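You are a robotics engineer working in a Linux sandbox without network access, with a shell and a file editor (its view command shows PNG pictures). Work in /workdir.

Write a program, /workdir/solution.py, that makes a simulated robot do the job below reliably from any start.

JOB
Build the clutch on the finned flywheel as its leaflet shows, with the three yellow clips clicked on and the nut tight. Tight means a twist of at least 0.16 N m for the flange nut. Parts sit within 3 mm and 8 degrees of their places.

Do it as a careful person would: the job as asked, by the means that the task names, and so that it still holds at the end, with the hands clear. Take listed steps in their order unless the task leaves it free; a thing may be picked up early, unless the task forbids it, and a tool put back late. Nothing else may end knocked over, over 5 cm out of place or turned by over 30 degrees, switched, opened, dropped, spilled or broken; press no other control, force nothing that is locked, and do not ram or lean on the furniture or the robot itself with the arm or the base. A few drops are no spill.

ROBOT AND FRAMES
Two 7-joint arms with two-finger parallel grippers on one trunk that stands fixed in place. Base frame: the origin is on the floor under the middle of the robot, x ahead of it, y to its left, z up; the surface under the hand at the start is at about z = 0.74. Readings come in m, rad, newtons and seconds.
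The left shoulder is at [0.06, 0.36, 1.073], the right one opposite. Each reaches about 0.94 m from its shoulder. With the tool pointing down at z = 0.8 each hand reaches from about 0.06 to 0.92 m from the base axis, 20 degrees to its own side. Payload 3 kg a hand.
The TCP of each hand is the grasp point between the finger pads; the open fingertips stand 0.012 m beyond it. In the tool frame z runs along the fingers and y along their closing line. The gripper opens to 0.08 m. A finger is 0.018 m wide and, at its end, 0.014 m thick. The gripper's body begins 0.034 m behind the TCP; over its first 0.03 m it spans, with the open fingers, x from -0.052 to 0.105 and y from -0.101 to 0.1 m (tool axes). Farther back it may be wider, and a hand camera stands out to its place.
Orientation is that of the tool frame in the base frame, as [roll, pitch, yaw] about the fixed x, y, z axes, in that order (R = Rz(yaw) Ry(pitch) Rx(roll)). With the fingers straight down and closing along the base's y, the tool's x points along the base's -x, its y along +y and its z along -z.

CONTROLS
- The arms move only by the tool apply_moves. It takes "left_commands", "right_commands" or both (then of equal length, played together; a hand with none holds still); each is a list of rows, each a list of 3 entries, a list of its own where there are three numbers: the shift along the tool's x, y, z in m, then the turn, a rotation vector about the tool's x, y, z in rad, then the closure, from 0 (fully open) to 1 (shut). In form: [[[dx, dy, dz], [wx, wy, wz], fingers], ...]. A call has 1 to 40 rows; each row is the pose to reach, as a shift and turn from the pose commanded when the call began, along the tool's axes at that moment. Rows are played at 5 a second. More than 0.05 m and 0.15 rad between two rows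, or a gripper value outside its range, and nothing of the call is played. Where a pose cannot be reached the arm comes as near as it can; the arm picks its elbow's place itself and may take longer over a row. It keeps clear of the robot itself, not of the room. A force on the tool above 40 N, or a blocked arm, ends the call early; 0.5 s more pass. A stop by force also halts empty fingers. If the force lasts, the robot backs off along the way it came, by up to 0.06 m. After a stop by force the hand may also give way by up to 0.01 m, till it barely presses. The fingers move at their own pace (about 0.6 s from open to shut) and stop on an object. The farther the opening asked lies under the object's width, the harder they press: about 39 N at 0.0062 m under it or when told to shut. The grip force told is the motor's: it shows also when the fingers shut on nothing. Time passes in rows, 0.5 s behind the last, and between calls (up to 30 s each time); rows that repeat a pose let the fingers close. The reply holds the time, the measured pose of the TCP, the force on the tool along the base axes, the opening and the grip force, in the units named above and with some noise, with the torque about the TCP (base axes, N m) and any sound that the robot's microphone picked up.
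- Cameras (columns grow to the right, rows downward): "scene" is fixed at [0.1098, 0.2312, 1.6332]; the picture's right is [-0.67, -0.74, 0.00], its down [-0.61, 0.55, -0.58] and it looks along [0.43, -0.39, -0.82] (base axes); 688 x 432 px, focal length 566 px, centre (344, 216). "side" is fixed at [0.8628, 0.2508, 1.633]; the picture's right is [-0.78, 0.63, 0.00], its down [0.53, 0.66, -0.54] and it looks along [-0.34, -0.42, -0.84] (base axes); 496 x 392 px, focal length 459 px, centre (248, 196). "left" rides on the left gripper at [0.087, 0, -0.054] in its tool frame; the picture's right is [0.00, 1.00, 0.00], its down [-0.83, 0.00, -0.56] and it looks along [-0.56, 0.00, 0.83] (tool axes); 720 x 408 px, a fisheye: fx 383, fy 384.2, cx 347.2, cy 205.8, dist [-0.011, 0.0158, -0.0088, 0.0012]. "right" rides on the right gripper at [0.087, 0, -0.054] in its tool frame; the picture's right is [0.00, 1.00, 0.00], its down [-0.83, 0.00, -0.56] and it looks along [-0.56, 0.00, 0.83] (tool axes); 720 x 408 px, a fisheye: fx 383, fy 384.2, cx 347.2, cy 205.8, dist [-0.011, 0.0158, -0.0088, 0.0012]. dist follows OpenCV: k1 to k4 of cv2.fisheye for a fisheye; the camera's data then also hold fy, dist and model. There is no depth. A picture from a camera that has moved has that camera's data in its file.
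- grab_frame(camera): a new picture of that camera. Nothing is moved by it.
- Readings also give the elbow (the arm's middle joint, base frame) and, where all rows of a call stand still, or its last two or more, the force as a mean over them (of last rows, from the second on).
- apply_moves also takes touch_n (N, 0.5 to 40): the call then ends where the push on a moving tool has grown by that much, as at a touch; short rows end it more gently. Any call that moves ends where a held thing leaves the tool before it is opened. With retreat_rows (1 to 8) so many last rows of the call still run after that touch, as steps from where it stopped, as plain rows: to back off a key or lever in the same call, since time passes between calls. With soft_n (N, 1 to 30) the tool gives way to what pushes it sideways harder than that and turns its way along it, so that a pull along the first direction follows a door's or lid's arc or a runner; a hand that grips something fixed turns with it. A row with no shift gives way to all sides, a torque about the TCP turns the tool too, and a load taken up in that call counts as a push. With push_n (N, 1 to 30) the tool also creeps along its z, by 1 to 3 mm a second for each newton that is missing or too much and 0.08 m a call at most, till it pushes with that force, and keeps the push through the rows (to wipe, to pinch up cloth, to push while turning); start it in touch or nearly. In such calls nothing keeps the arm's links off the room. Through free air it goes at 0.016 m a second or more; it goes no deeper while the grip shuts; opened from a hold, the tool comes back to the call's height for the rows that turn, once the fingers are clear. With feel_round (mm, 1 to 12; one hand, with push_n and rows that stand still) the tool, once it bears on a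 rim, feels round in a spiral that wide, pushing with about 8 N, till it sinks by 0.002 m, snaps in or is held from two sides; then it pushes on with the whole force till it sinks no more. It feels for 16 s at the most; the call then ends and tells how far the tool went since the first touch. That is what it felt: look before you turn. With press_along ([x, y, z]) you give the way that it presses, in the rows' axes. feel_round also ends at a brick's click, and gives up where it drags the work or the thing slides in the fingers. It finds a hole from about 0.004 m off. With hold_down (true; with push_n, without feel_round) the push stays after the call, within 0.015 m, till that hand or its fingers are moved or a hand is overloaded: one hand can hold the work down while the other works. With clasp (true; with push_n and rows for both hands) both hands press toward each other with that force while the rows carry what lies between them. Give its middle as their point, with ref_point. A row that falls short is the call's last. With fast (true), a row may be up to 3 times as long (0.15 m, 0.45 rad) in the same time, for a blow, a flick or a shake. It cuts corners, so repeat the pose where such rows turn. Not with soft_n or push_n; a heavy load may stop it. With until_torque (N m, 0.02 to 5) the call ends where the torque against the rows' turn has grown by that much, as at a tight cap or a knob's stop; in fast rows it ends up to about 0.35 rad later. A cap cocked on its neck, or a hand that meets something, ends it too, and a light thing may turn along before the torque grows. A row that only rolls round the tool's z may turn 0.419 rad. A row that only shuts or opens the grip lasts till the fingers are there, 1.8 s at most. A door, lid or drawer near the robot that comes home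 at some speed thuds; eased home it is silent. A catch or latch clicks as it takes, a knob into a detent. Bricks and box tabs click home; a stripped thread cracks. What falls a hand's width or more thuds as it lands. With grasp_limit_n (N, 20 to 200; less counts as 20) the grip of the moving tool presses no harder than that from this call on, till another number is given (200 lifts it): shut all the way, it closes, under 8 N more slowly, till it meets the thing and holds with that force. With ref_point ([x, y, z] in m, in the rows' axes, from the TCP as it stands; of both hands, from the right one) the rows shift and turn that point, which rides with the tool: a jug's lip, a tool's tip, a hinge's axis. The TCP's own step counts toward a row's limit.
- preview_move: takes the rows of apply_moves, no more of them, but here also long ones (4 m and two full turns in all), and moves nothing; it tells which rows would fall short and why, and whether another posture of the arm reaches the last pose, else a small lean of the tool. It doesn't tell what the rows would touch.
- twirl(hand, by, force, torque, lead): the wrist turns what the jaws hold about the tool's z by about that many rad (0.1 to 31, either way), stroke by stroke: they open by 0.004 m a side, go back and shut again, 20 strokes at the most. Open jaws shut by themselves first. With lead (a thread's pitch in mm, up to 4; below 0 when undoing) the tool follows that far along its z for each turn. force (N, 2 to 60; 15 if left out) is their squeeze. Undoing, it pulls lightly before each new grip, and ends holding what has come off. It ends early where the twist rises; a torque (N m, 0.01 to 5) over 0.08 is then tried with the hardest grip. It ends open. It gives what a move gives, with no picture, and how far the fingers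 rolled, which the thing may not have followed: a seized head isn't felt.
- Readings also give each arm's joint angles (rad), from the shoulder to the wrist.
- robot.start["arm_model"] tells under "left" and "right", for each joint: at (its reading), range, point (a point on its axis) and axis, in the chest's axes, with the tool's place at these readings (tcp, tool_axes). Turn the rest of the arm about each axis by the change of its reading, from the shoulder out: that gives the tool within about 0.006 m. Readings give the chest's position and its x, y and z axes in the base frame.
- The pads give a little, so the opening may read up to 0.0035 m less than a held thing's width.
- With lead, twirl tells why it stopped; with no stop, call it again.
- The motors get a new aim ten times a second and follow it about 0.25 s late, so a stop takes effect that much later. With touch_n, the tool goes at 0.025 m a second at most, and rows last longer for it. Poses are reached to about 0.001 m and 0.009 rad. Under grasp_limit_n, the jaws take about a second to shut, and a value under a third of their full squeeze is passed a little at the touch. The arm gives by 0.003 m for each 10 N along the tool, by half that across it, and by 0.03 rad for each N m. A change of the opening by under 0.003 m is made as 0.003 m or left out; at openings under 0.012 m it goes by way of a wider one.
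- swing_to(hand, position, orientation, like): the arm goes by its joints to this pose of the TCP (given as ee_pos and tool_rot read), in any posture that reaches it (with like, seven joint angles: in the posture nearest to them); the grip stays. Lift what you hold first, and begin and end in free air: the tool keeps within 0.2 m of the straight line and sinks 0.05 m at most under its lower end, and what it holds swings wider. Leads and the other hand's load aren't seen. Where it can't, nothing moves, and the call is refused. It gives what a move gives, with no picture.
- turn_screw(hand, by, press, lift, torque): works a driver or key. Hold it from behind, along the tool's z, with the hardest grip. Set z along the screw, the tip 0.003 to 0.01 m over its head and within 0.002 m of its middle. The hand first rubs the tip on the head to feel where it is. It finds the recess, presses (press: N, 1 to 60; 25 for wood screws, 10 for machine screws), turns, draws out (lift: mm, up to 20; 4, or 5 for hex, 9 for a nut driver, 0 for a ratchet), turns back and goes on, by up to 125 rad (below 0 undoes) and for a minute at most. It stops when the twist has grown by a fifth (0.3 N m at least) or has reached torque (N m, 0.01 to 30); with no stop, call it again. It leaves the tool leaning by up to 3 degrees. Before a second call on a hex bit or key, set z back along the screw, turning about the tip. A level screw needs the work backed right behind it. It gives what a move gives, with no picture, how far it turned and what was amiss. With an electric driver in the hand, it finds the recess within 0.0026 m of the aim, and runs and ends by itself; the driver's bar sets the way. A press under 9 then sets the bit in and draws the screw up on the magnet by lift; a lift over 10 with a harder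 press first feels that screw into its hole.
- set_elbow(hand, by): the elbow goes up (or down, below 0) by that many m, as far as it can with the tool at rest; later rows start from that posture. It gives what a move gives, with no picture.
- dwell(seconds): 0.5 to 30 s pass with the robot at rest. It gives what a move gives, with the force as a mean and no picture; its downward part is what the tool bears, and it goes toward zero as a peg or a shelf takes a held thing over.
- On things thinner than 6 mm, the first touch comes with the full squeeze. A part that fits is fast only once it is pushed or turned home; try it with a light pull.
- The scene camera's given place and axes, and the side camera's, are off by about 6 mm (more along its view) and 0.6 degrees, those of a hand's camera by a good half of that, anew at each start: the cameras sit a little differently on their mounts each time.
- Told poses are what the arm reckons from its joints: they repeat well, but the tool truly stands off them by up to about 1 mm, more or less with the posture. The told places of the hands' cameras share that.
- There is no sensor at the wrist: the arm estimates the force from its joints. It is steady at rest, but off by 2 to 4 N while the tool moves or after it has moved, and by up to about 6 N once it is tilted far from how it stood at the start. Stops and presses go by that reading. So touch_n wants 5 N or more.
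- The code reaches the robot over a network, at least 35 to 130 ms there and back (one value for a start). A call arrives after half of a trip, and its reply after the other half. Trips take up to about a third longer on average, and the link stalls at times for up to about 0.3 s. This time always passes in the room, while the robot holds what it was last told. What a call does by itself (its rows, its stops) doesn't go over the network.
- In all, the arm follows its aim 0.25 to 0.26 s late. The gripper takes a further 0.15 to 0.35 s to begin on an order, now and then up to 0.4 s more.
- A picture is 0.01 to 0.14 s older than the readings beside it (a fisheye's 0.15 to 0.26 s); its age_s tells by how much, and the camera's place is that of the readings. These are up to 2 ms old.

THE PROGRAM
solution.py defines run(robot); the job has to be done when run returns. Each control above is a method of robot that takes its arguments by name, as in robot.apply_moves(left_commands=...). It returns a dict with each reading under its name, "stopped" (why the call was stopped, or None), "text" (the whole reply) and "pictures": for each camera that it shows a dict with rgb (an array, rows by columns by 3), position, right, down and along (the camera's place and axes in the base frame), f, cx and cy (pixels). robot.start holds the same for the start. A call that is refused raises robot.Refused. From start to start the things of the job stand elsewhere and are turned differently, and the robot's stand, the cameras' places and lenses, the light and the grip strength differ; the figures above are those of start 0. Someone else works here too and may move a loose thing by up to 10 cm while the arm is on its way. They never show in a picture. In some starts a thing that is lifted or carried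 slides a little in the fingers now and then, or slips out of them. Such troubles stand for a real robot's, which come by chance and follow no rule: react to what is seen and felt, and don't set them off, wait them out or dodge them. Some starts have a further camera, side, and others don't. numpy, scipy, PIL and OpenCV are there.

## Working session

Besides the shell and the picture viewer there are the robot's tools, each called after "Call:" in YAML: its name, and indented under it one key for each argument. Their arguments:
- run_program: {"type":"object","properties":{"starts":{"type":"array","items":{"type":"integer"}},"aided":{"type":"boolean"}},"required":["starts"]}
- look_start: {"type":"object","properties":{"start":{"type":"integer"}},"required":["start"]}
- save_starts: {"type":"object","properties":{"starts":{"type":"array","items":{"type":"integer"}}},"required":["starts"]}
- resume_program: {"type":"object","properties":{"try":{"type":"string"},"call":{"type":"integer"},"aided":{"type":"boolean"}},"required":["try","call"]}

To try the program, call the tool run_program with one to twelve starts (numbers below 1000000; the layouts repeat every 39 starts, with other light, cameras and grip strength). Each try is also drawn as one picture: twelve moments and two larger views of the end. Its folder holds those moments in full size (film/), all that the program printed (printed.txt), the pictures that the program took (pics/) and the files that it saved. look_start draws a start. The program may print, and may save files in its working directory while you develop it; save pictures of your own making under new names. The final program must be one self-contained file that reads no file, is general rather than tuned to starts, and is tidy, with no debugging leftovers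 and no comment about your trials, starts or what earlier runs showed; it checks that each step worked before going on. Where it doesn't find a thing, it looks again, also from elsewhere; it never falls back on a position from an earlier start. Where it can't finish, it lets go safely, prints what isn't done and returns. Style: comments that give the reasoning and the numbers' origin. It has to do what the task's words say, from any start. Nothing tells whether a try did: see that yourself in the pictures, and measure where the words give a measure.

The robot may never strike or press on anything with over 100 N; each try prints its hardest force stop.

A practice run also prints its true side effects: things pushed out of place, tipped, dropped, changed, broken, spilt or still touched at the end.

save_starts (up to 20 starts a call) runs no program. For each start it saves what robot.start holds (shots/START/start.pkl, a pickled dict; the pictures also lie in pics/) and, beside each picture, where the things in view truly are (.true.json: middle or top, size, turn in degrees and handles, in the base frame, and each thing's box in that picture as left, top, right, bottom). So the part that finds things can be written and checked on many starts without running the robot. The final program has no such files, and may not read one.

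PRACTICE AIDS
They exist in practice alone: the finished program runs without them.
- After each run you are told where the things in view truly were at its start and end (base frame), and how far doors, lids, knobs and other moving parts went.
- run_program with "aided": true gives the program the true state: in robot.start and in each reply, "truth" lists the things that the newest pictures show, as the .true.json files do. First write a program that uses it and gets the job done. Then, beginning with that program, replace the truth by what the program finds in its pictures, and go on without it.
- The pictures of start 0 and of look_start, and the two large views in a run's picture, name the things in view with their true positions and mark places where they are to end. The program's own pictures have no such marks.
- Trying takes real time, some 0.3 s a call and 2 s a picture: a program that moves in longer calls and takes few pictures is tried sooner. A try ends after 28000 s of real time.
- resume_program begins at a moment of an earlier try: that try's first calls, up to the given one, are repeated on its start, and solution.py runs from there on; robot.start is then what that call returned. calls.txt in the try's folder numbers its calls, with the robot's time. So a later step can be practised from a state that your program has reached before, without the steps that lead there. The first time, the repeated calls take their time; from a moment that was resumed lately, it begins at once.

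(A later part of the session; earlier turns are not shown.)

```bash
cd /workdir && cat src/10_base.py src/40_hand.py
```

```text
"""Builds the clutch on the finned flywheel, in its leaflet's order: shims, shoes, clips, bush, drum, nut.

The pins leave the parts about half a millimetre of play, and the cameras' told places are several millimetres
off. So all seeing is done with the hand cameras, which are first calibrated on the finger pads and the flywheel,
and parts are measured by fitting their known edges to the pictures.

A survey from above finds the kit and maps whatever else stands about. One hand then builds; parts that it cannot
take upright are first brought nearer, or rolled upright, by either hand. Each part is measured on the table, in
the fingers and over its pin, and is looked for on its seat before the next is taken. A step that fails raises
Trouble: the hands let go, the table is surveyed anew, and the job goes on from what is seated.
"""
import cv2
import numpy as np
from scipy import fft, ndimage, spatial
from scipy.spatial.transform import Rotation

MM = 0.001
TURN = 2 * np.pi
UP = np.array([0.0, 0.0, 1.0])


class Trouble(Exception):
    """A step did not work out; the text says what was seen or felt."""


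class Slid(Trouble):
    """A part is still in the fingers, but not as it was taken."""


# ---------------------------------------------------------------------------
# Frames
# ---------------------------------------------------------------------------

def spin(vector):
    """The matrix of a rotation vector."""
    return Rotation.from_rotvec(vector).as_matrix()


def heading(angle):
    """The level unit vector at this angle from the x axis; bearing is its inverse."""
    return np.array([np.cos(angle), np.sin(angle), 0.0])


def bearing(vector):
    return np.arctan2(vector[1], vector[0])


def wrap(angle, period=TURN):
    return (angle + period / 2) % period - period / 2


def apart(a, b):
    """Distance between two points as seen from above."""
    return np.hypot(a[0] - b[0], a[1] - b[1])


class Pose:
    """A frame's place and axes. Called on points, it takes them from that frame into the outer one."""

    def __init__(self, pos=(0, 0, 0), axes=np.eye(3)):
        self.pos = np.array(pos, float)
        self.axes = axes

    @classmethod
    def flat(cls, pos, yaw=0.0):
        return cls(pos, spin(yaw * UP))

    def __call__(self, points):
        return np.asarray(points, float) @ self.axes.T + self.pos

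    def __matmul__(self, other):
        return Pose(self(other.pos), self.axes @ other.axes)

    def inverse(self):
        return Pose(-self.pos @ self.axes, self.axes.T)

    def nudged(self, step):
        """Shifted by step[:3] and turned about its own origin by step[3:]."""
        return Pose(self.pos + step[:3], spin(step[3:]) @ self.axes)

    @property
    def yaw(self):
        return bearing(self.axes[:, 0])

    @property
    def tilt(self):
        return np.arccos(np.clip(self.axes[2, 2], -1, 1))


def tool_axes(yaw, lean=0.0):
    """Fingers down. At yaw 0 the camera is on the robot's side and looks ahead.

    A lean turns the tool about its closing line; above 0 it lowers the camera.
    """
    return spin(yaw * UP) @ spin([0, -lean, 0]) @ np.diag([-1.0, 1.0, -1.0])


def tool_pose(pos, yaw, lean=0.0):
    """The tool's pose at a stance, which is its position, yaw and lean."""
    return Pose(pos, tool_axes(yaw, lean))


# ---------------------------------------------------------------------------
# The arms
# ---------------------------------------------------------------------------

STILL = ((0, 0, 0), (0, 0, 0))      # a row with no shift and no turn
REACH = 0.695           # shoulder to wrist; the arm is straight at 0.72
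FOLDED = 0.225          # and its elbow comes to its stop at 0.215


class Hand:
    """One arm with its gripper and camera. Its yaw is counted on past a full turn, as the last joint is."""

    def __init__(self, robot, side):
        self.robot, self.side = robot, side
        self.out = 1 if side == "left" else -1          # the way along y to its own side
        start = robot.start
        self.model = {k: np.array(v) for k, v in start["arm_model"][side].items()}
        self.chest = Pose(start["chest position"], np.array(start["chest axes"]).T)
        self.shoulder = self.chest(self.model["point"][0])
        self.snapped = False    # set when a snap is heard while this hand works
        self.read(start)
        self.told_mount = self.mount = self.pose.inverse() @ camera_pose(start["pictures"][side])
        self.yaw, self.lean = bearing(self.pose.axes[:, 1]) - np.pi / 2, 0.0
        self.closure = float(np.clip(1 - self.opening / WIDE, 0, 1))
        self.wood = None        # the table's chroma to this hand's camera
        self.load = None

    def read(self, reply):
        mine = lambda name: np.array(reply[f"{self.side}_{name}"], float)
        self.pose = Pose(mine("ee_pos"), Rotation.from_euler("xyz", mine("tool_rot")).as_matrix())
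        self.opening, self.joints = float(mine("opening")), mine("joint angles")
        self.force, self.torque = mine("contact_force"), mine("torque")
        self.stopped = reply["stopped"]
        self.snapped |= any(line.startswith("heard") and "snap" in line for line in reply["text"].splitlines())

    @property
    def pos(self):
        return self.pose.pos

    def look(self):
        """A picture is up to 0.26 s old, so the arm first rests for longer than that."""
        self.read(self.robot.dwell(seconds=0.5))
        return View(self, self.robot.grab_frame(camera=self.side)["pictures"][self.side])

    def play(self, rows, **options):
        """Play rows of (shift, turn) with the jaws as they were last told."""
        rows = [[[float(v) for v in shift], [float(v) for v in turn], self.closure] for shift, turn in rows]
        self.read(self.robot.apply_moves(**{f"{self.side}_commands": rows}, **options))

    def follow(self, stances, **options):
        """Pass through these stances (position, yaw, lean), one in each row. False if it was stopped."""
        for batch in (stances[i:i + 40] for i in range(0, len(stances), 40)):
            start = self.pose
            # What the tool stands off its nominal attitude is taken out on the way.
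            slack = Rotation.from_matrix(tool_axes(self.yaw, self.lean).T @ start.axes).as_rotvec()
            turns = [start.axes.T @ tool_axes(yaw, lean) @ spin(left * slack)
                     for (_, yaw, lean), left in zip(batch, np.linspace(1, 0, len(batch) + 1)[1:])]
            self.play([((stance[0] - start.pos) @ start.axes, Rotation.from_matrix(turn).as_rotvec())
                       for stance, turn in zip(batch, turns)], **options)
            _, self.yaw, self.lean = batch[-1]
            if self.stopped:
                self.take_attitude()
                return False
        return True

    def pass_through(self, poses):
        """The same for any poses of the tool, which has to end in the attitude in which it began."""
        steps = [self.pose.inverse() @ pose for pose in poses]
        self.play([(step.pos, Rotation.from_matrix(step.axes).as_rotvec()) for step in steps])

    def turn_to(self, yaw, lean):
        """How far the tool has to turn for this attitude."""
        return abs(yaw - self.yaw) + abs(lean - self.lean)

    def shares(self, length, yaw, lean, pace):
        """For each row of a move, the share of it that is then done.

        It eases in and out, with rows up to 1.3 times the mean; so 0.11 rad keeps under the limit of 0.15.
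        """
        slack = Rotation.from_matrix(tool_axes(self.yaw, self.lean).T @ self.pose.axes).magnitude()
        angle = self.turn_to(yaw, lean) + slack
        shares = np.linspace(0, 1, 1 + int(np.ceil(max(1, length / pace, angle / 0.11))))
        return shares - 0.3 * np.sin(TURN * shares) / TURN

    def move(self, pos, yaw=None, lean=None, pace=0.02, **options):
        """Go straight to a stance; pace is the mean length of a row. False if it was stopped."""
        start = self.pos, self.yaw, self.lean
        end = pos, self.yaw if yaw is None else yaw, self.lean if lean is None else lean
        return self.follow([[a + share * (b - a) for a, b in zip(start, end)]
                            for share in self.shares(np.linalg.norm(pos - self.pos), *end[1:], pace)[1:]], **options)

    def roll(self, angle, sink=0.0, step=0.35, wait=0, **options):
        """Turn the upright tool clockwise, as seen from above, and go down by sink meanwhile."""
        shares = np.linspace(0, 1, 2 + int(abs(angle) / step))[1:]
        self.play([STILL] * wait + [((0, 0, s * sink), (0, 0, s * angle)) for s in shares], **options)
        self.take_attitude()

    def take_attitude(self):
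        """Take yaw and lean from the readings; a lean within the arm's accuracy counts as none."""
        ahead = bearing(self.pose.axes[:, 1]) - np.pi / 2
        self.yaw = self.wound(ahead, self.pos)
        self.lean = np.round(np.arcsin(self.pose.axes[:, 2] @ heading(ahead)) / 0.05) * 0.05

    def chain(self, joints):
        """The tool's pose at these joint angles, and each joint's axis and a point on it."""
        frame, axes, points = self.chest, [], []
        for turn, axis, point in zip(joints - self.model["at"], self.model["axis"], self.model["point"]):
            axes.append(frame.axes @ axis)
            points.append(frame(point))
            frame = frame @ Pose(point, spin(turn * axis)) @ Pose(-point)
        return frame @ Pose(self.model["tcp"], self.model["tool_axes"].T), np.array(axes), np.array(points)

    def toward(self, joints, goal, free=1):
        """Joint angles that bring the tool nearer to this pose, by the least motion of the free joints."""
        tool, axes, points = self.chain(joints)
        miss = np.r_[goal.pos - tool.pos, Rotation.from_matrix(goal.axes @ tool.axes.T).as_rotvec()]
        effect = np.c_[np.cross(axes, tool.pos - points), axes].T * free
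        return joints + np.clip(np.linalg.lstsq(effect, miss, rcond=0.01)[0], -0.4, 0.4)

    def posture(self, pos, yaw, lean):
        """Joint angles for this stance with the upper arm untwisted, which keeps the elbow on top."""
        ahead, goal = bearing(pos - self.shoulder), tool_pose(pos, yaw, lean)
        # The first guess points the arm at the place, with the elbow bent as for the middle of the table.
        joints = np.array([-self.out * ahead, 0.4, 0, 2.0, 0, 0.75, -self.out * (ahead - yaw)])
        for _ in range(10):
            joints = self.toward(joints, goal, free=(1, 1, 0, 1, 1, 1, 1))
        return np.clip(joints, *self.model["range"].T)

    def can_follow(self, joints, poses):
        """Whether rows through these poses keep the joints off their stops, and the elbow off the wall.

        In rows all joints share a turn of the tool, which swings the elbow by 30 mm for each rad.
        The wall stands 0.17 m beside the shoulder, and the forearm takes 0.11 m of that.
        """
        def outward(joints):
            return self.out * (self.chain(joints)[2][3, 1] - self.shoulder[1])

        most = max(outward(joints), 0.035) + 5 * MM
        for pose in poses:
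            joints = self.toward(joints, pose)
            if outward(joints) > most or (joints != np.clip(joints, *self.model["range"].T)).any():
                return False
        return True

    def swing(self, pos, yaw, lean):
        """Go by the joints. Over many straight moves the elbow would wander, and a wall stands close beside it."""
        try:
            self.read(self.robot.swing_to(
                hand=self.side, position=pos.tolist(), like=self.posture(pos, yaw, lean).tolist(),
                orientation=Rotation.from_matrix(tool_axes(yaw, lean)).as_euler("xyz").tolist()))
        except self.robot.Refused:
            self.move(pos, yaw, lean)
        self.take_attitude()

    def settle(self, pos):
        """Take out the last half millimetre that friction in the joints leaves."""
        for _ in range(2):
            if apart(pos, self.pos) > 0.4 * MM:
                self.move(self.pos + 0.7 * (pos - self.pos))

    def press(self, force, rows):
        """Push along the fingers with this force, for so many rows of 0.2 s."""
        self.play([STILL] * rows, push_n=force)

    def press_slowly(self, force):
        """Go along the fingers at 5 mm a second till this force is felt, after which the hand gives way by itself.

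        For a snap fit: a controlled push would lunge forward as its resistance drops away.
        """
        self.play([((0, 0, depth * MM), STILL[1]) for depth in range(1, 26)], touch_n=force)

    def ease(self):
        """Take a push off again: the arm gives 0.3 mm for each newton."""
        self.play([((0, 0, -0.3 * MM * max(self.force[2], 0)), STILL[1])] * 2)

    def set_jaws(self, opening):
        """The first row lasts till the fingers are there; two more let the grip settle."""
        self.closure = float(np.clip(1 - opening / WIDE, 0, 1))
        self.play([STILL] * 3)
        if self.stopped:        # a fingertip that catches on an edge halts them, and the hand then gives way
            self.play([STILL] * 3)

    def mid_yaw(self, pos):
        """The yaw at which the last joint is in the middle of its range."""
        return bearing(pos - self.shoulder) + self.out * self.model["range"][6].mean()

    def wound(self, yaw, pos):
        """The yaw, give or take whole turns, that lies nearest to that."""
        return self.mid_yaw(pos) + wrap(yaw - self.mid_yaw(pos))

    def yaw_range(self, pos):
        """The yaws that keep the last joint 0.2 rad off its stops."""
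        half = np.ptp(self.model["range"][6]) / 2 - 0.2
        return self.mid_yaw(pos) - half, self.mid_yaw(pos) + half

    def reaches(self, pos, yaw, lean):
        """A slow but full test, for steep leans, at which the wrist's joints come to their stops."""
        return np.linalg.norm(self.chain(self.posture(pos, yaw, lean))[0].pos - pos) < 2 * MM

    def wrist(self, tool):
        """The wrist's centre lies 0.21 m behind the TCP and 0.088 m aside, toward the shoulder."""
        back = tool((0, 0, -0.21))
        aside = (self.shoulder - back) @ tool.axes * (1, 1, 0)
        return back + 0.088 * tool.axes @ aside / np.linalg.norm(aside)

    def stretch(self, pos, yaw, lean=0.0):
        """How far the wrist is from the shoulder; without end if the yaw is out of range or the elbow would fold up."""
        (low, high), arm = self.yaw_range(pos), self.wrist(tool_pose(pos, yaw, lean)) - self.shoulder
        # A wrist that is below the shoulder has to come down past its height.
        if not low <= yaw <= high or np.linalg.norm(arm * (1, 1, arm[2] > 0)) < FOLDED:
            return np.inf
        return np.linalg.norm(arm)

    def room(self, points, tool, opening):
        """How near the hand and wrist come to any of these points, 30 mm counting as ample."""
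        points = points[np.linalg.norm(points - tool((0, 0, -0.15)), axis=1) < 0.25]
        p = tool.inverse()(points) / MM
        p[:, 1] = abs(p[:, 1])
        half = opening / 2 / MM
        # One half of the gripper as boxes in the tool frame, in mm; then the flange behind it and the wrist.
        boxes = [((-9, 0, -6), (9, half + 14, 12)),          # fingers and what they close over
                 ((-11, 0, -34), (11, half + 27, -6)),       # their roots
                 ((-52, 0, -110), (40, 101, -34)),           # body
                 ((40, 0, -64), (105, 35, -34)),             # camera
                 ((40, 0, -110), (125, 35, -64))]
        gaps = [np.linalg.norm(np.maximum(np.maximum(low - p, p - high), 0), axis=1) for low, high in boxes]
        gaps.append(np.hypot(np.maximum(np.hypot(p[:, 0], p[:, 1]) - 65, 0), np.maximum(p[:, 2] + 110, 0)))
        gaps.append(np.linalg.norm(points - self.wrist(tool), axis=1) / MM - 90)
        return np.min(gaps, initial=30) * MM
```

```bash
cd /workdir && cat dev/trace.py && tail -n 70 runs/049_start126/log.txt | cut -c1-220
```

```text
# ---- development tracing ----
import json, functools, time, traceback, builtins
np.set_printoptions(suppress=True, linewidth=250)
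_LOG = open('log.txt', 'w', buffering=1); _VIEWS = open('views.jsonl', 'w', buffering=1)
_S = dict(depth=0, n=0, pic=0, t=0, truth=[], known={}, job=None)
def log(*a): builtins.print('%4d %5.0f' % (_S['n'], _S['t']), ' ' * _S['depth'], *a, file=_LOG)
def print(*a): builtins.print(*a); log('PRINT', *a)
def mm(v): return np.round(np.array(v) * 1000, 1)
def ps(p): return '%s y%.1f t%.2f' % (mm(p.pos - [0, 0, 0.74]), np.degrees(p.yaw), p.tilt)
_KNOWN = ('hardest press', 't:', 'left_', 'right_', 'chest', 'left joints', 'right joints', 'stops so far', 'truth')
class _Robot:
    def __init__(s, r): s.r = r; s.start = r.start; s.Refused = r.Refused
    def __getattr__(s, k):
        def call(**kw):
            rep = getattr(s.r, k)(**kw); _S['n'] += 1; _S['t'] = rep.get('t', _S['t'])
            if k == 'grab_frame':
                _S['pic'] += 1; _S['truth'] = rep.get('truth', [])
                for t in _S['truth']:
                    old = _S['known'].setdefault(t['name'], [])
                    if not any(np.linalg.norm(np.array(o) - t['centre']) < 0.004 for o in old):
                        old.append(t['centre'])
                        if _S['pic'] > 12 and t['centre'][2] < 0.775 + 0.03 * ('flywheel' in t['name']): log('   truth new', t['name'], t['centre'], t['yaw'], t['tilt'])
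            elif k != 'dwell':
                side = 'left' if 'left_commands' in kw or kw.get('hand') == 'left' else 'right'
                opts = {a: b for a, b in kw.items() if 'commands' not in a} if k != 'swing_to' else 'swing'
                extra = [l[:110] for l in rep['text'].split('\n') if not l.startswith(_KNOWN)]
                log('.', side[0], mm(np.array(rep[side + '_ee_pos']) - [0, 0, 0.74]), 'o%.1f' % (1000 * rep[side + '_opening']), 'F', rep[side + '_contact_force'], 'Tz', rep[side + '_torque'][2], 'e%d' % (1000 * rep[side + '_elbow'][1]), opts or '', extra or '')
            return rep
        return call
def _wrap(cls, name, before=None, after=None):
    f = getattr(cls, name)
    @functools.wraps(f)
    def g(*a, **k):
        if before: log(name, before(*a, **k))
        _S['depth'] += 1
        try: r = f(*a, **k)
        finally: _S['depth'] -= 1
        if after: log(name + ' ->', after(r, *a, **k))
        return r
    setattr(cls, name, g)
_match = match
def match(views, shape, pose, behind=None):
    _S['m'] = m = _match(views, shape, pose, behind); return m
def _tr(shape, p):
    c = [t for t in _S['truth'] if shape.name in t['name']]
    if not c: return ''
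    mid = p(shape.middle + [0, 0, shape.height / 2]); t = min(c, key=lambda t: np.linalg.norm(t['centre'] - mid))
    return 'TRUTH-est %s tilt %s' % (mm(t['centre'] - mid).round(0), t['tilt'])
def _look(r, h):
    j = _S['job']; b = j.bench; P = lambda p: (p.pos.tolist(), p.axes.tolist())
    _VIEWS.write(json.dumps(dict(pic=_S['pic'], call=_S['n'], side=h.side, opening=h.opening, pose=P(h.pose), mount=P(h.mount), told=P(h.told_mount), wood=h.wood and (h.wood.real, h.wood.imag), level=b.level,
        fw=b.flywheel and P(b.flywheel.pose), seated=[(s.name, P(p)) for s, p in b.seated], pending=b.pending and (b.pending[0].name, P(b.pending[1])), loose=[(p.shape.name, P(p.pose)) for p in b.loose], rack=b.rack and P(b.rack.pose), load=h.load and (h.load.part.shape.name, P(h.load.held)), truth=_S['truth'])) + '\n')
    return 'pic %d yaw %.2f lean %.2f' % (_S['pic'], h.yaw, h.lean)
_g = lambda g, part: '%s %s %s yaw %.2f lean %.2f feel %d' % (part.shape.name, ps(part.pose), g.hand.side, g.stance(part)[1], g.lean, g.hold.feel)
_wrap(Hand, 'look', None, _look)
_wrap(Handler, 'survey', lambda j, **k: k, lambda r, j, **k: 'fw %s; ' % ps(j.bench.flywheel.pose) + '; '.join('%s %s' % (p.shape.name, mm(p.middle[:2]).round()) for p in j.bench.loose))
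_wrap(Bench, 'map_out', None, lambda r, b, v: np.savez('map.npz', fixtures=b.fixtures, bare=b.bare))
_wrap(Handler, 'look_at_shims', None, lambda r, j: ps(j.bench.rack.pose))
_wrap(Bench, 'find_rest', None, lambda r, b, v, s: '%s m%.2f %s' % (ps(r), match(v, SHIM, r), _tr(SHIM, r)))
_wrap(Handler, 'locate', None, lambda r, j, v, p, *a: '%s %s %s m%.2f %s' % (r, p.shape.name, ps(p.pose), _S['m'], _tr(p.shape, p.pose)))
_wrap(Handler, 'examine', lambda j, p, g: _g(g, p))
_wrap(Handler, 'take', lambda j, p, g: _g(g, p))
_wrap(Handler, 'put_down', lambda j, h, *a: h.load.part.shape.name)
_ml = Handler.measure_load
def _measure_load(j, h, v):
    import copy; w = copy.copy(v); w.clear = v.clear.copy(); l = h.load; sh = l.part.shape; old = l.held
    try: _ml(j, h, v)
    finally: log('load', sh.name, mm(l.held(sh.middle)), 'shift', mm(l.held(sh.middle) - old(sh.middle)), 'tilt %.2f m%.2f' % ((v.tool @ l.held).tilt, _match([w], sh, v.tool @ l.held)), _tr(sh, v.tool @ l.held))
Handler.measure_load = _measure_load
_wrap(Job, 'prepare', lambda j: '', lambda r, j: '%s fw %s m%.2f mount %s' % (j.worker.side, ps(j.bench.flywheel.pose), _S['m'], mm(j.worker.mount.pos - j.worker.told_mount.pos)))
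_wrap(Handler, 'study', lambda j, pl, sh, *a: '%s %s' % ([s.name for s in sh], mm(pl[:2])), lambda p, *a: p and '%s %s ax %s %s' % (p.shape.name, ps(p.pose), p.pose.axes[:, 2].round(2), _tr(p.shape, p.pose)))
_faw = find_any_way
def find_any_way(views, shape, spot):
    r = _faw(views, shape, spot); log('  any_way', shape.name, mm(spot[:2]), ps(r[0].pose), 'merit %.2f m%.2f' % (r[1], _match(views, shape, r[0].pose))); _S['m'] = r[1]; return r
_wrap(Handler, 'route', None, lambda r, *a: (len(r[0]), r[1]))
_wrap(Handler, 'carry', None, lambda r, *a: r)
_wrap(Handler, 'find_fallen', lambda j: 'spots %s' % ([mm(x[:2]).round().tolist() for x in j.bench.spots]))
_wrap(Job, 'tip_flywheel', lambda j: '')
_wrap(Job, 'clear_stud', lambda j: '')
_rf = refit
def refit(view, shape, pose, doubt, way):
    r = _rf(view, shape, pose, doubt, way); log('  refit', shape.name, mm((r(shape.middle) - pose(shape.middle)) @ view.tool.axes), 'm%.2f' % _match([view], shape, r)); return r
_wrap(Job, 'push_home', lambda j, s, f: s.name)
_wrap(Job, 'fetch', lambda j, p, *a: p.shape.name)
_wrap(Job, 'mount', lambda j, s: '======== ' + s.name)
_wrap(Job, 'measure_flywheel', None, lambda r, j, *a: '%s m%.2f' % (ps(j.bench.flywheel.pose), _S['m']))
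_wrap(Job, 'line_up', lambda j, s: '', lambda r, j, s: 'goal %s off %s' % (mm(r - [0, 0, 0.74]), mm(j.worker.pos - r)))
_wrap(Job, 'lower', None, lambda r, *a, **k: mm(r))
_wrap(Job, 'find_on_seat', None, lambda r, j, sh, seat, *a: '%s %s m%.2f %s' % (sh.name, r and '%s y%.1f t%.2f' % (mm(r.pos - seat.pos), np.degrees(r.yaw - seat.yaw), r.tilt), _S['m'], r and _tr(sh, j.bench.flywheel.pose @ r)))
_wrap(Job, 'pull_tight', lambda j, i: i, lambda r, *a: r)
_wrap(Job, 'make_sure', lambda j, s, seat: s.name)
_init = Job.__init__
def _jinit(j, robot): _init(j, robot); _S['job'] = j
Job.__init__ = _jinit
_run = run
def run(robot):
    try: _run(_Robot(robot))
    except Exception: log(traceback.format_exc()); builtins.print(traceback.format_exc()[-600:])
 529  1480     . r [726.3 -58.   78.6] o18.5 F [-5.0, -2.1, 21.8] Tz 0.14 e-173 {'push_n': 20} 
 530  1481     . r [726.3 -58.   78.6] o18.5 F [-5.3, -2.0, 21.7] Tz 0.11 e-173  
 531  1482     . r [726.3 -58.   78.6] o18.5 F [0.4, 0.5, 8.8] Tz 0.12 e-173  
 533  1483     look -> pic 138 yaw -0.76 lean 0.00
 533  1483     locate -> True drum [726.7 -57.2  23. ] y-5.3 t0.00 m0.81 
 533  1483     locate -> True flywheel [726.6 -57.7   0.9] y82.7 t0.00 m0.78 
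 533  1483    pull_tight -> False
 534  1486    . r [726.3 -58.   78.6] o30.4 F [0.6, -0.3, 0.2] Tz 0.16 e-173  
 535  1489    . r [724.9 -58.1  74.2] o30.6 F [-0.3, 1.8, 4.2] Tz 0.17 e-271  
 537  1490     look -> pic 139 yaw 3.43 lean -0.00
 537  1490     measure_flywheel -> [725.5 -58.1   1.2] y83.4 t0.00 m0.65
 537  1490    find_on_seat -> nut [-0.  -0.2  0.1] y-153.8 t0.01 m0.91 
 538  1491    . r [725.2 -59.1  79.3] o30.4 F [-0.6, -0.1, -1.0] Tz 0.05 e-273  
 539  1492    . r [725.2 -58.9  79.2] o18.5 F [-0.2, 0.5, -0.9] Tz 0.13 e-273  
 539  1492    pull_tight 0.14500000000000002
 540  1500     . r [728.4 -58.6  78.1] o18.5 F [-1.5, -0.4, 20.5] Tz 0.14 e-189 {'push_n': 20, 'until_torque': 0.3} 
 542  1501     look -> pic 140 yaw -0.42 lean 0.00
 542  1501     locate -> True drum [726.3 -58.   23.1] y16.1 t0.00 m0.80 
 542  1501     locate -> True flywheel [727.1 -58.3   1. ] y125.4 t0.00 m0.57 
 543  1506     . r [728.3 -58.8  78. ] o18.5 F [-1.2, -2.0, 21.2] Tz 0.15 e-184 {'push_n': 20} 
 544  1507     . r [728.3 -58.8  78. ] o18.5 F [-0.8, -1.5, 20.6] Tz 0.19 e-184  
 545  1508     . r [728.3 -58.8  78. ] o18.5 F [3.9, 0.6, 10.3] Tz 0.19 e-184  
 547  1509     look -> pic 141 yaw -0.65 lean 0.00
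 547  1509     locate -> True drum [726.3 -57.9  23. ] y16.0 t0.00 m0.78 
 547  1509     locate -> True flywheel [727.1 -58.2   0.9] y145.7 t0.00 m0.66 
 547  1509    pull_tight -> False
 548  1512    . r [728.2 -58.8  78. ] o30.4 F [-0.5, -0.4, 0.1] Tz 0.1 e-184  
 549  1515    . r [725.8 -58.3  74.3] o30.4 F [1.0, 1.2, 4.8] Tz 0.06 e-282  
 551  1516     look -> pic 142 yaw 3.54 lean -0.00
 551  1516     measure_flywheel -> [726.5 -59.1   1.1] y146.1 t0.00 m0.59
 551  1516    find_on_seat -> nut [ 0.1 -0.3 -0.4] y146.8 t0.01 m0.80 
 552  1517    . r [726.3 -59.1  76.5] o30.4 F [0.6, -0.5, -1.4] Tz 0.09 e-282  
 553  1518    . r [726.2 -59.7  79.9] o30.4 F [-0.2, -0.2, -1.5] Tz 0.02 e-284  
 554  1519    . r [726.2 -59.5  79.9] o18.4 F [-0.3, 0.1, -1.5] Tz 0.08 e-284  
 554  1519    pull_tight 0.13
 555  1522     . r [728.5 -58.2  78. ] o18.5 F [-1.1, -1.2, -0.5] Tz 0.1 e-272 {'push_n': 20, 'until_torque': 0.3} ['stopped in row 11 (right hand): the torque grew by the amount asked; the commanded pose is now the meas
 557  1523     look -> pic 143 yaw 3.06 lean -0.00
 557  1523     locate -> True drum [728.4 -59.   23.1] y-23.5 t0.00 m0.71 
 557  1523     locate -> True flywheel [728.3 -59.2   1.1] y64.9 t0.00 m0.66 
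 558  1528     . r [731.9 -56.   77.8] o18.5 F [0.0, -0.9, 20.1] Tz 0.72 e-265 {'push_n': 20} 
 559  1528     . r [731.9 -56.   77.8] o18.5 F [-0.9, -1.1, 20.6] Tz 0.45 e-265  
 560  1529     . r [731.7 -56.2  77.8] o18.5 F [3.7, 1.2, 10.2] Tz 0.37 e-265  
 562  1530     look -> pic 144 yaw 2.83 lean -0.00
 562  1530     locate -> True drum [731.4 -56.9  23.1] y-30.3 t0.00 m0.66 
 562  1530     locate -> True flywheel [731.3 -57.2   1.1] y58.1 t0.00 m0.69 
 562  1530    pull_tight -> False
 563  1534    . r [731.6 -56.2  77.8] o29.6 F [-1.5, -0.5, 0.1] Tz 0.22 e-265  
 564  1534    . r [731.6 -56.2  77.8] o29.6 F [-1.5, -0.5, 0.0] Tz 0.22 e-265  
 566  1535     look -> pic 145 yaw 2.82 lean -0.00
 566  1535     measure_flywheel -> [731.3 -57.2   1.2] y57.9 t0.00 m0.63
 566  1535    find_on_seat -> nut [ 0.9  0.1 -0.5] y-164.8 t0.01 m0.88 
 567  1536    . r [729.3 -57.1  74.3] o29.9 F [-0.1, 1.9, 2.2] Tz 0.32 e-267  
 568  1537    . r [731.3 -57.8  77.9] o29.6 F [-0.2, 0.7, -1.5] Tz 0.11 e-268  
 569  1539    . r [731.3 -57.7  78.1] o18.5 F [-0.4, 0.6, -1.0] Tz 0.12 e-268  
 569  1539    pull_tight 0.13
 570  1541     . r [734.4 -56.5  77.8] o18.5 F [-0.5, -1.2, -0.1] Tz 0.24 e-265 {'push_n': 20, 'until_torque': 0.3} ['stopped in row 9 (right hand): the torque grew by the amount asked; the commanded pose is now the meas
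 572  1542     look -> pic 146 yaw 2.74 lean -0.00
 572  1542     locate -> True drum [733.9 -57.2  23.1] y23.6 t0.00 m0.67 
 572  1542     locate -> True flywheel [733.9 -57.4   1.1] y51.9 t0.00 m0.62 
 573  1547     . r [736.9 -53.9  78. ] o18.5 F [-1.3, -2.1, 20.5] Tz 0.63 e-258 {'push_n': 20} 
 574  1547     . r [736.9 -53.9  78. ] o18.5 F [-1.1, -1.6, 20.2] Tz 0.49 e-258  
 575  1548     . r [736.6 -54.2  78. ] o18.5 F [3.2, 0.5, 8.5] Tz 0.22 e-259  
 577  1550     look -> pic 147 yaw 2.51 lean -0.00
 577  1550     locate -> True drum [735.7 -54.7  23.2] y12.0 t0.00 m0.65 
 577  1550     locate -> True flywheel [735.5 -54.8   1.2] y40.4 t0.00 m0.62 
 577  1550    pull_tight -> True
 578  1552    . r [736.5 -54.2  78. ] o29.6 F [-0.5, -0.1, -0.9] Tz 0.13 e-259  
 579  1554    . r [734.7 -55.9 108.5] o29.6 F [-0.5, 0.5, -0.2] Tz 0.06 e-263  
 580  1554    . r [736.3 -54.4 115.6] o29.6 F [-0.2, 0.6, -1.6] Tz 0.01 e-263  
 580  1554  PRINT built
```

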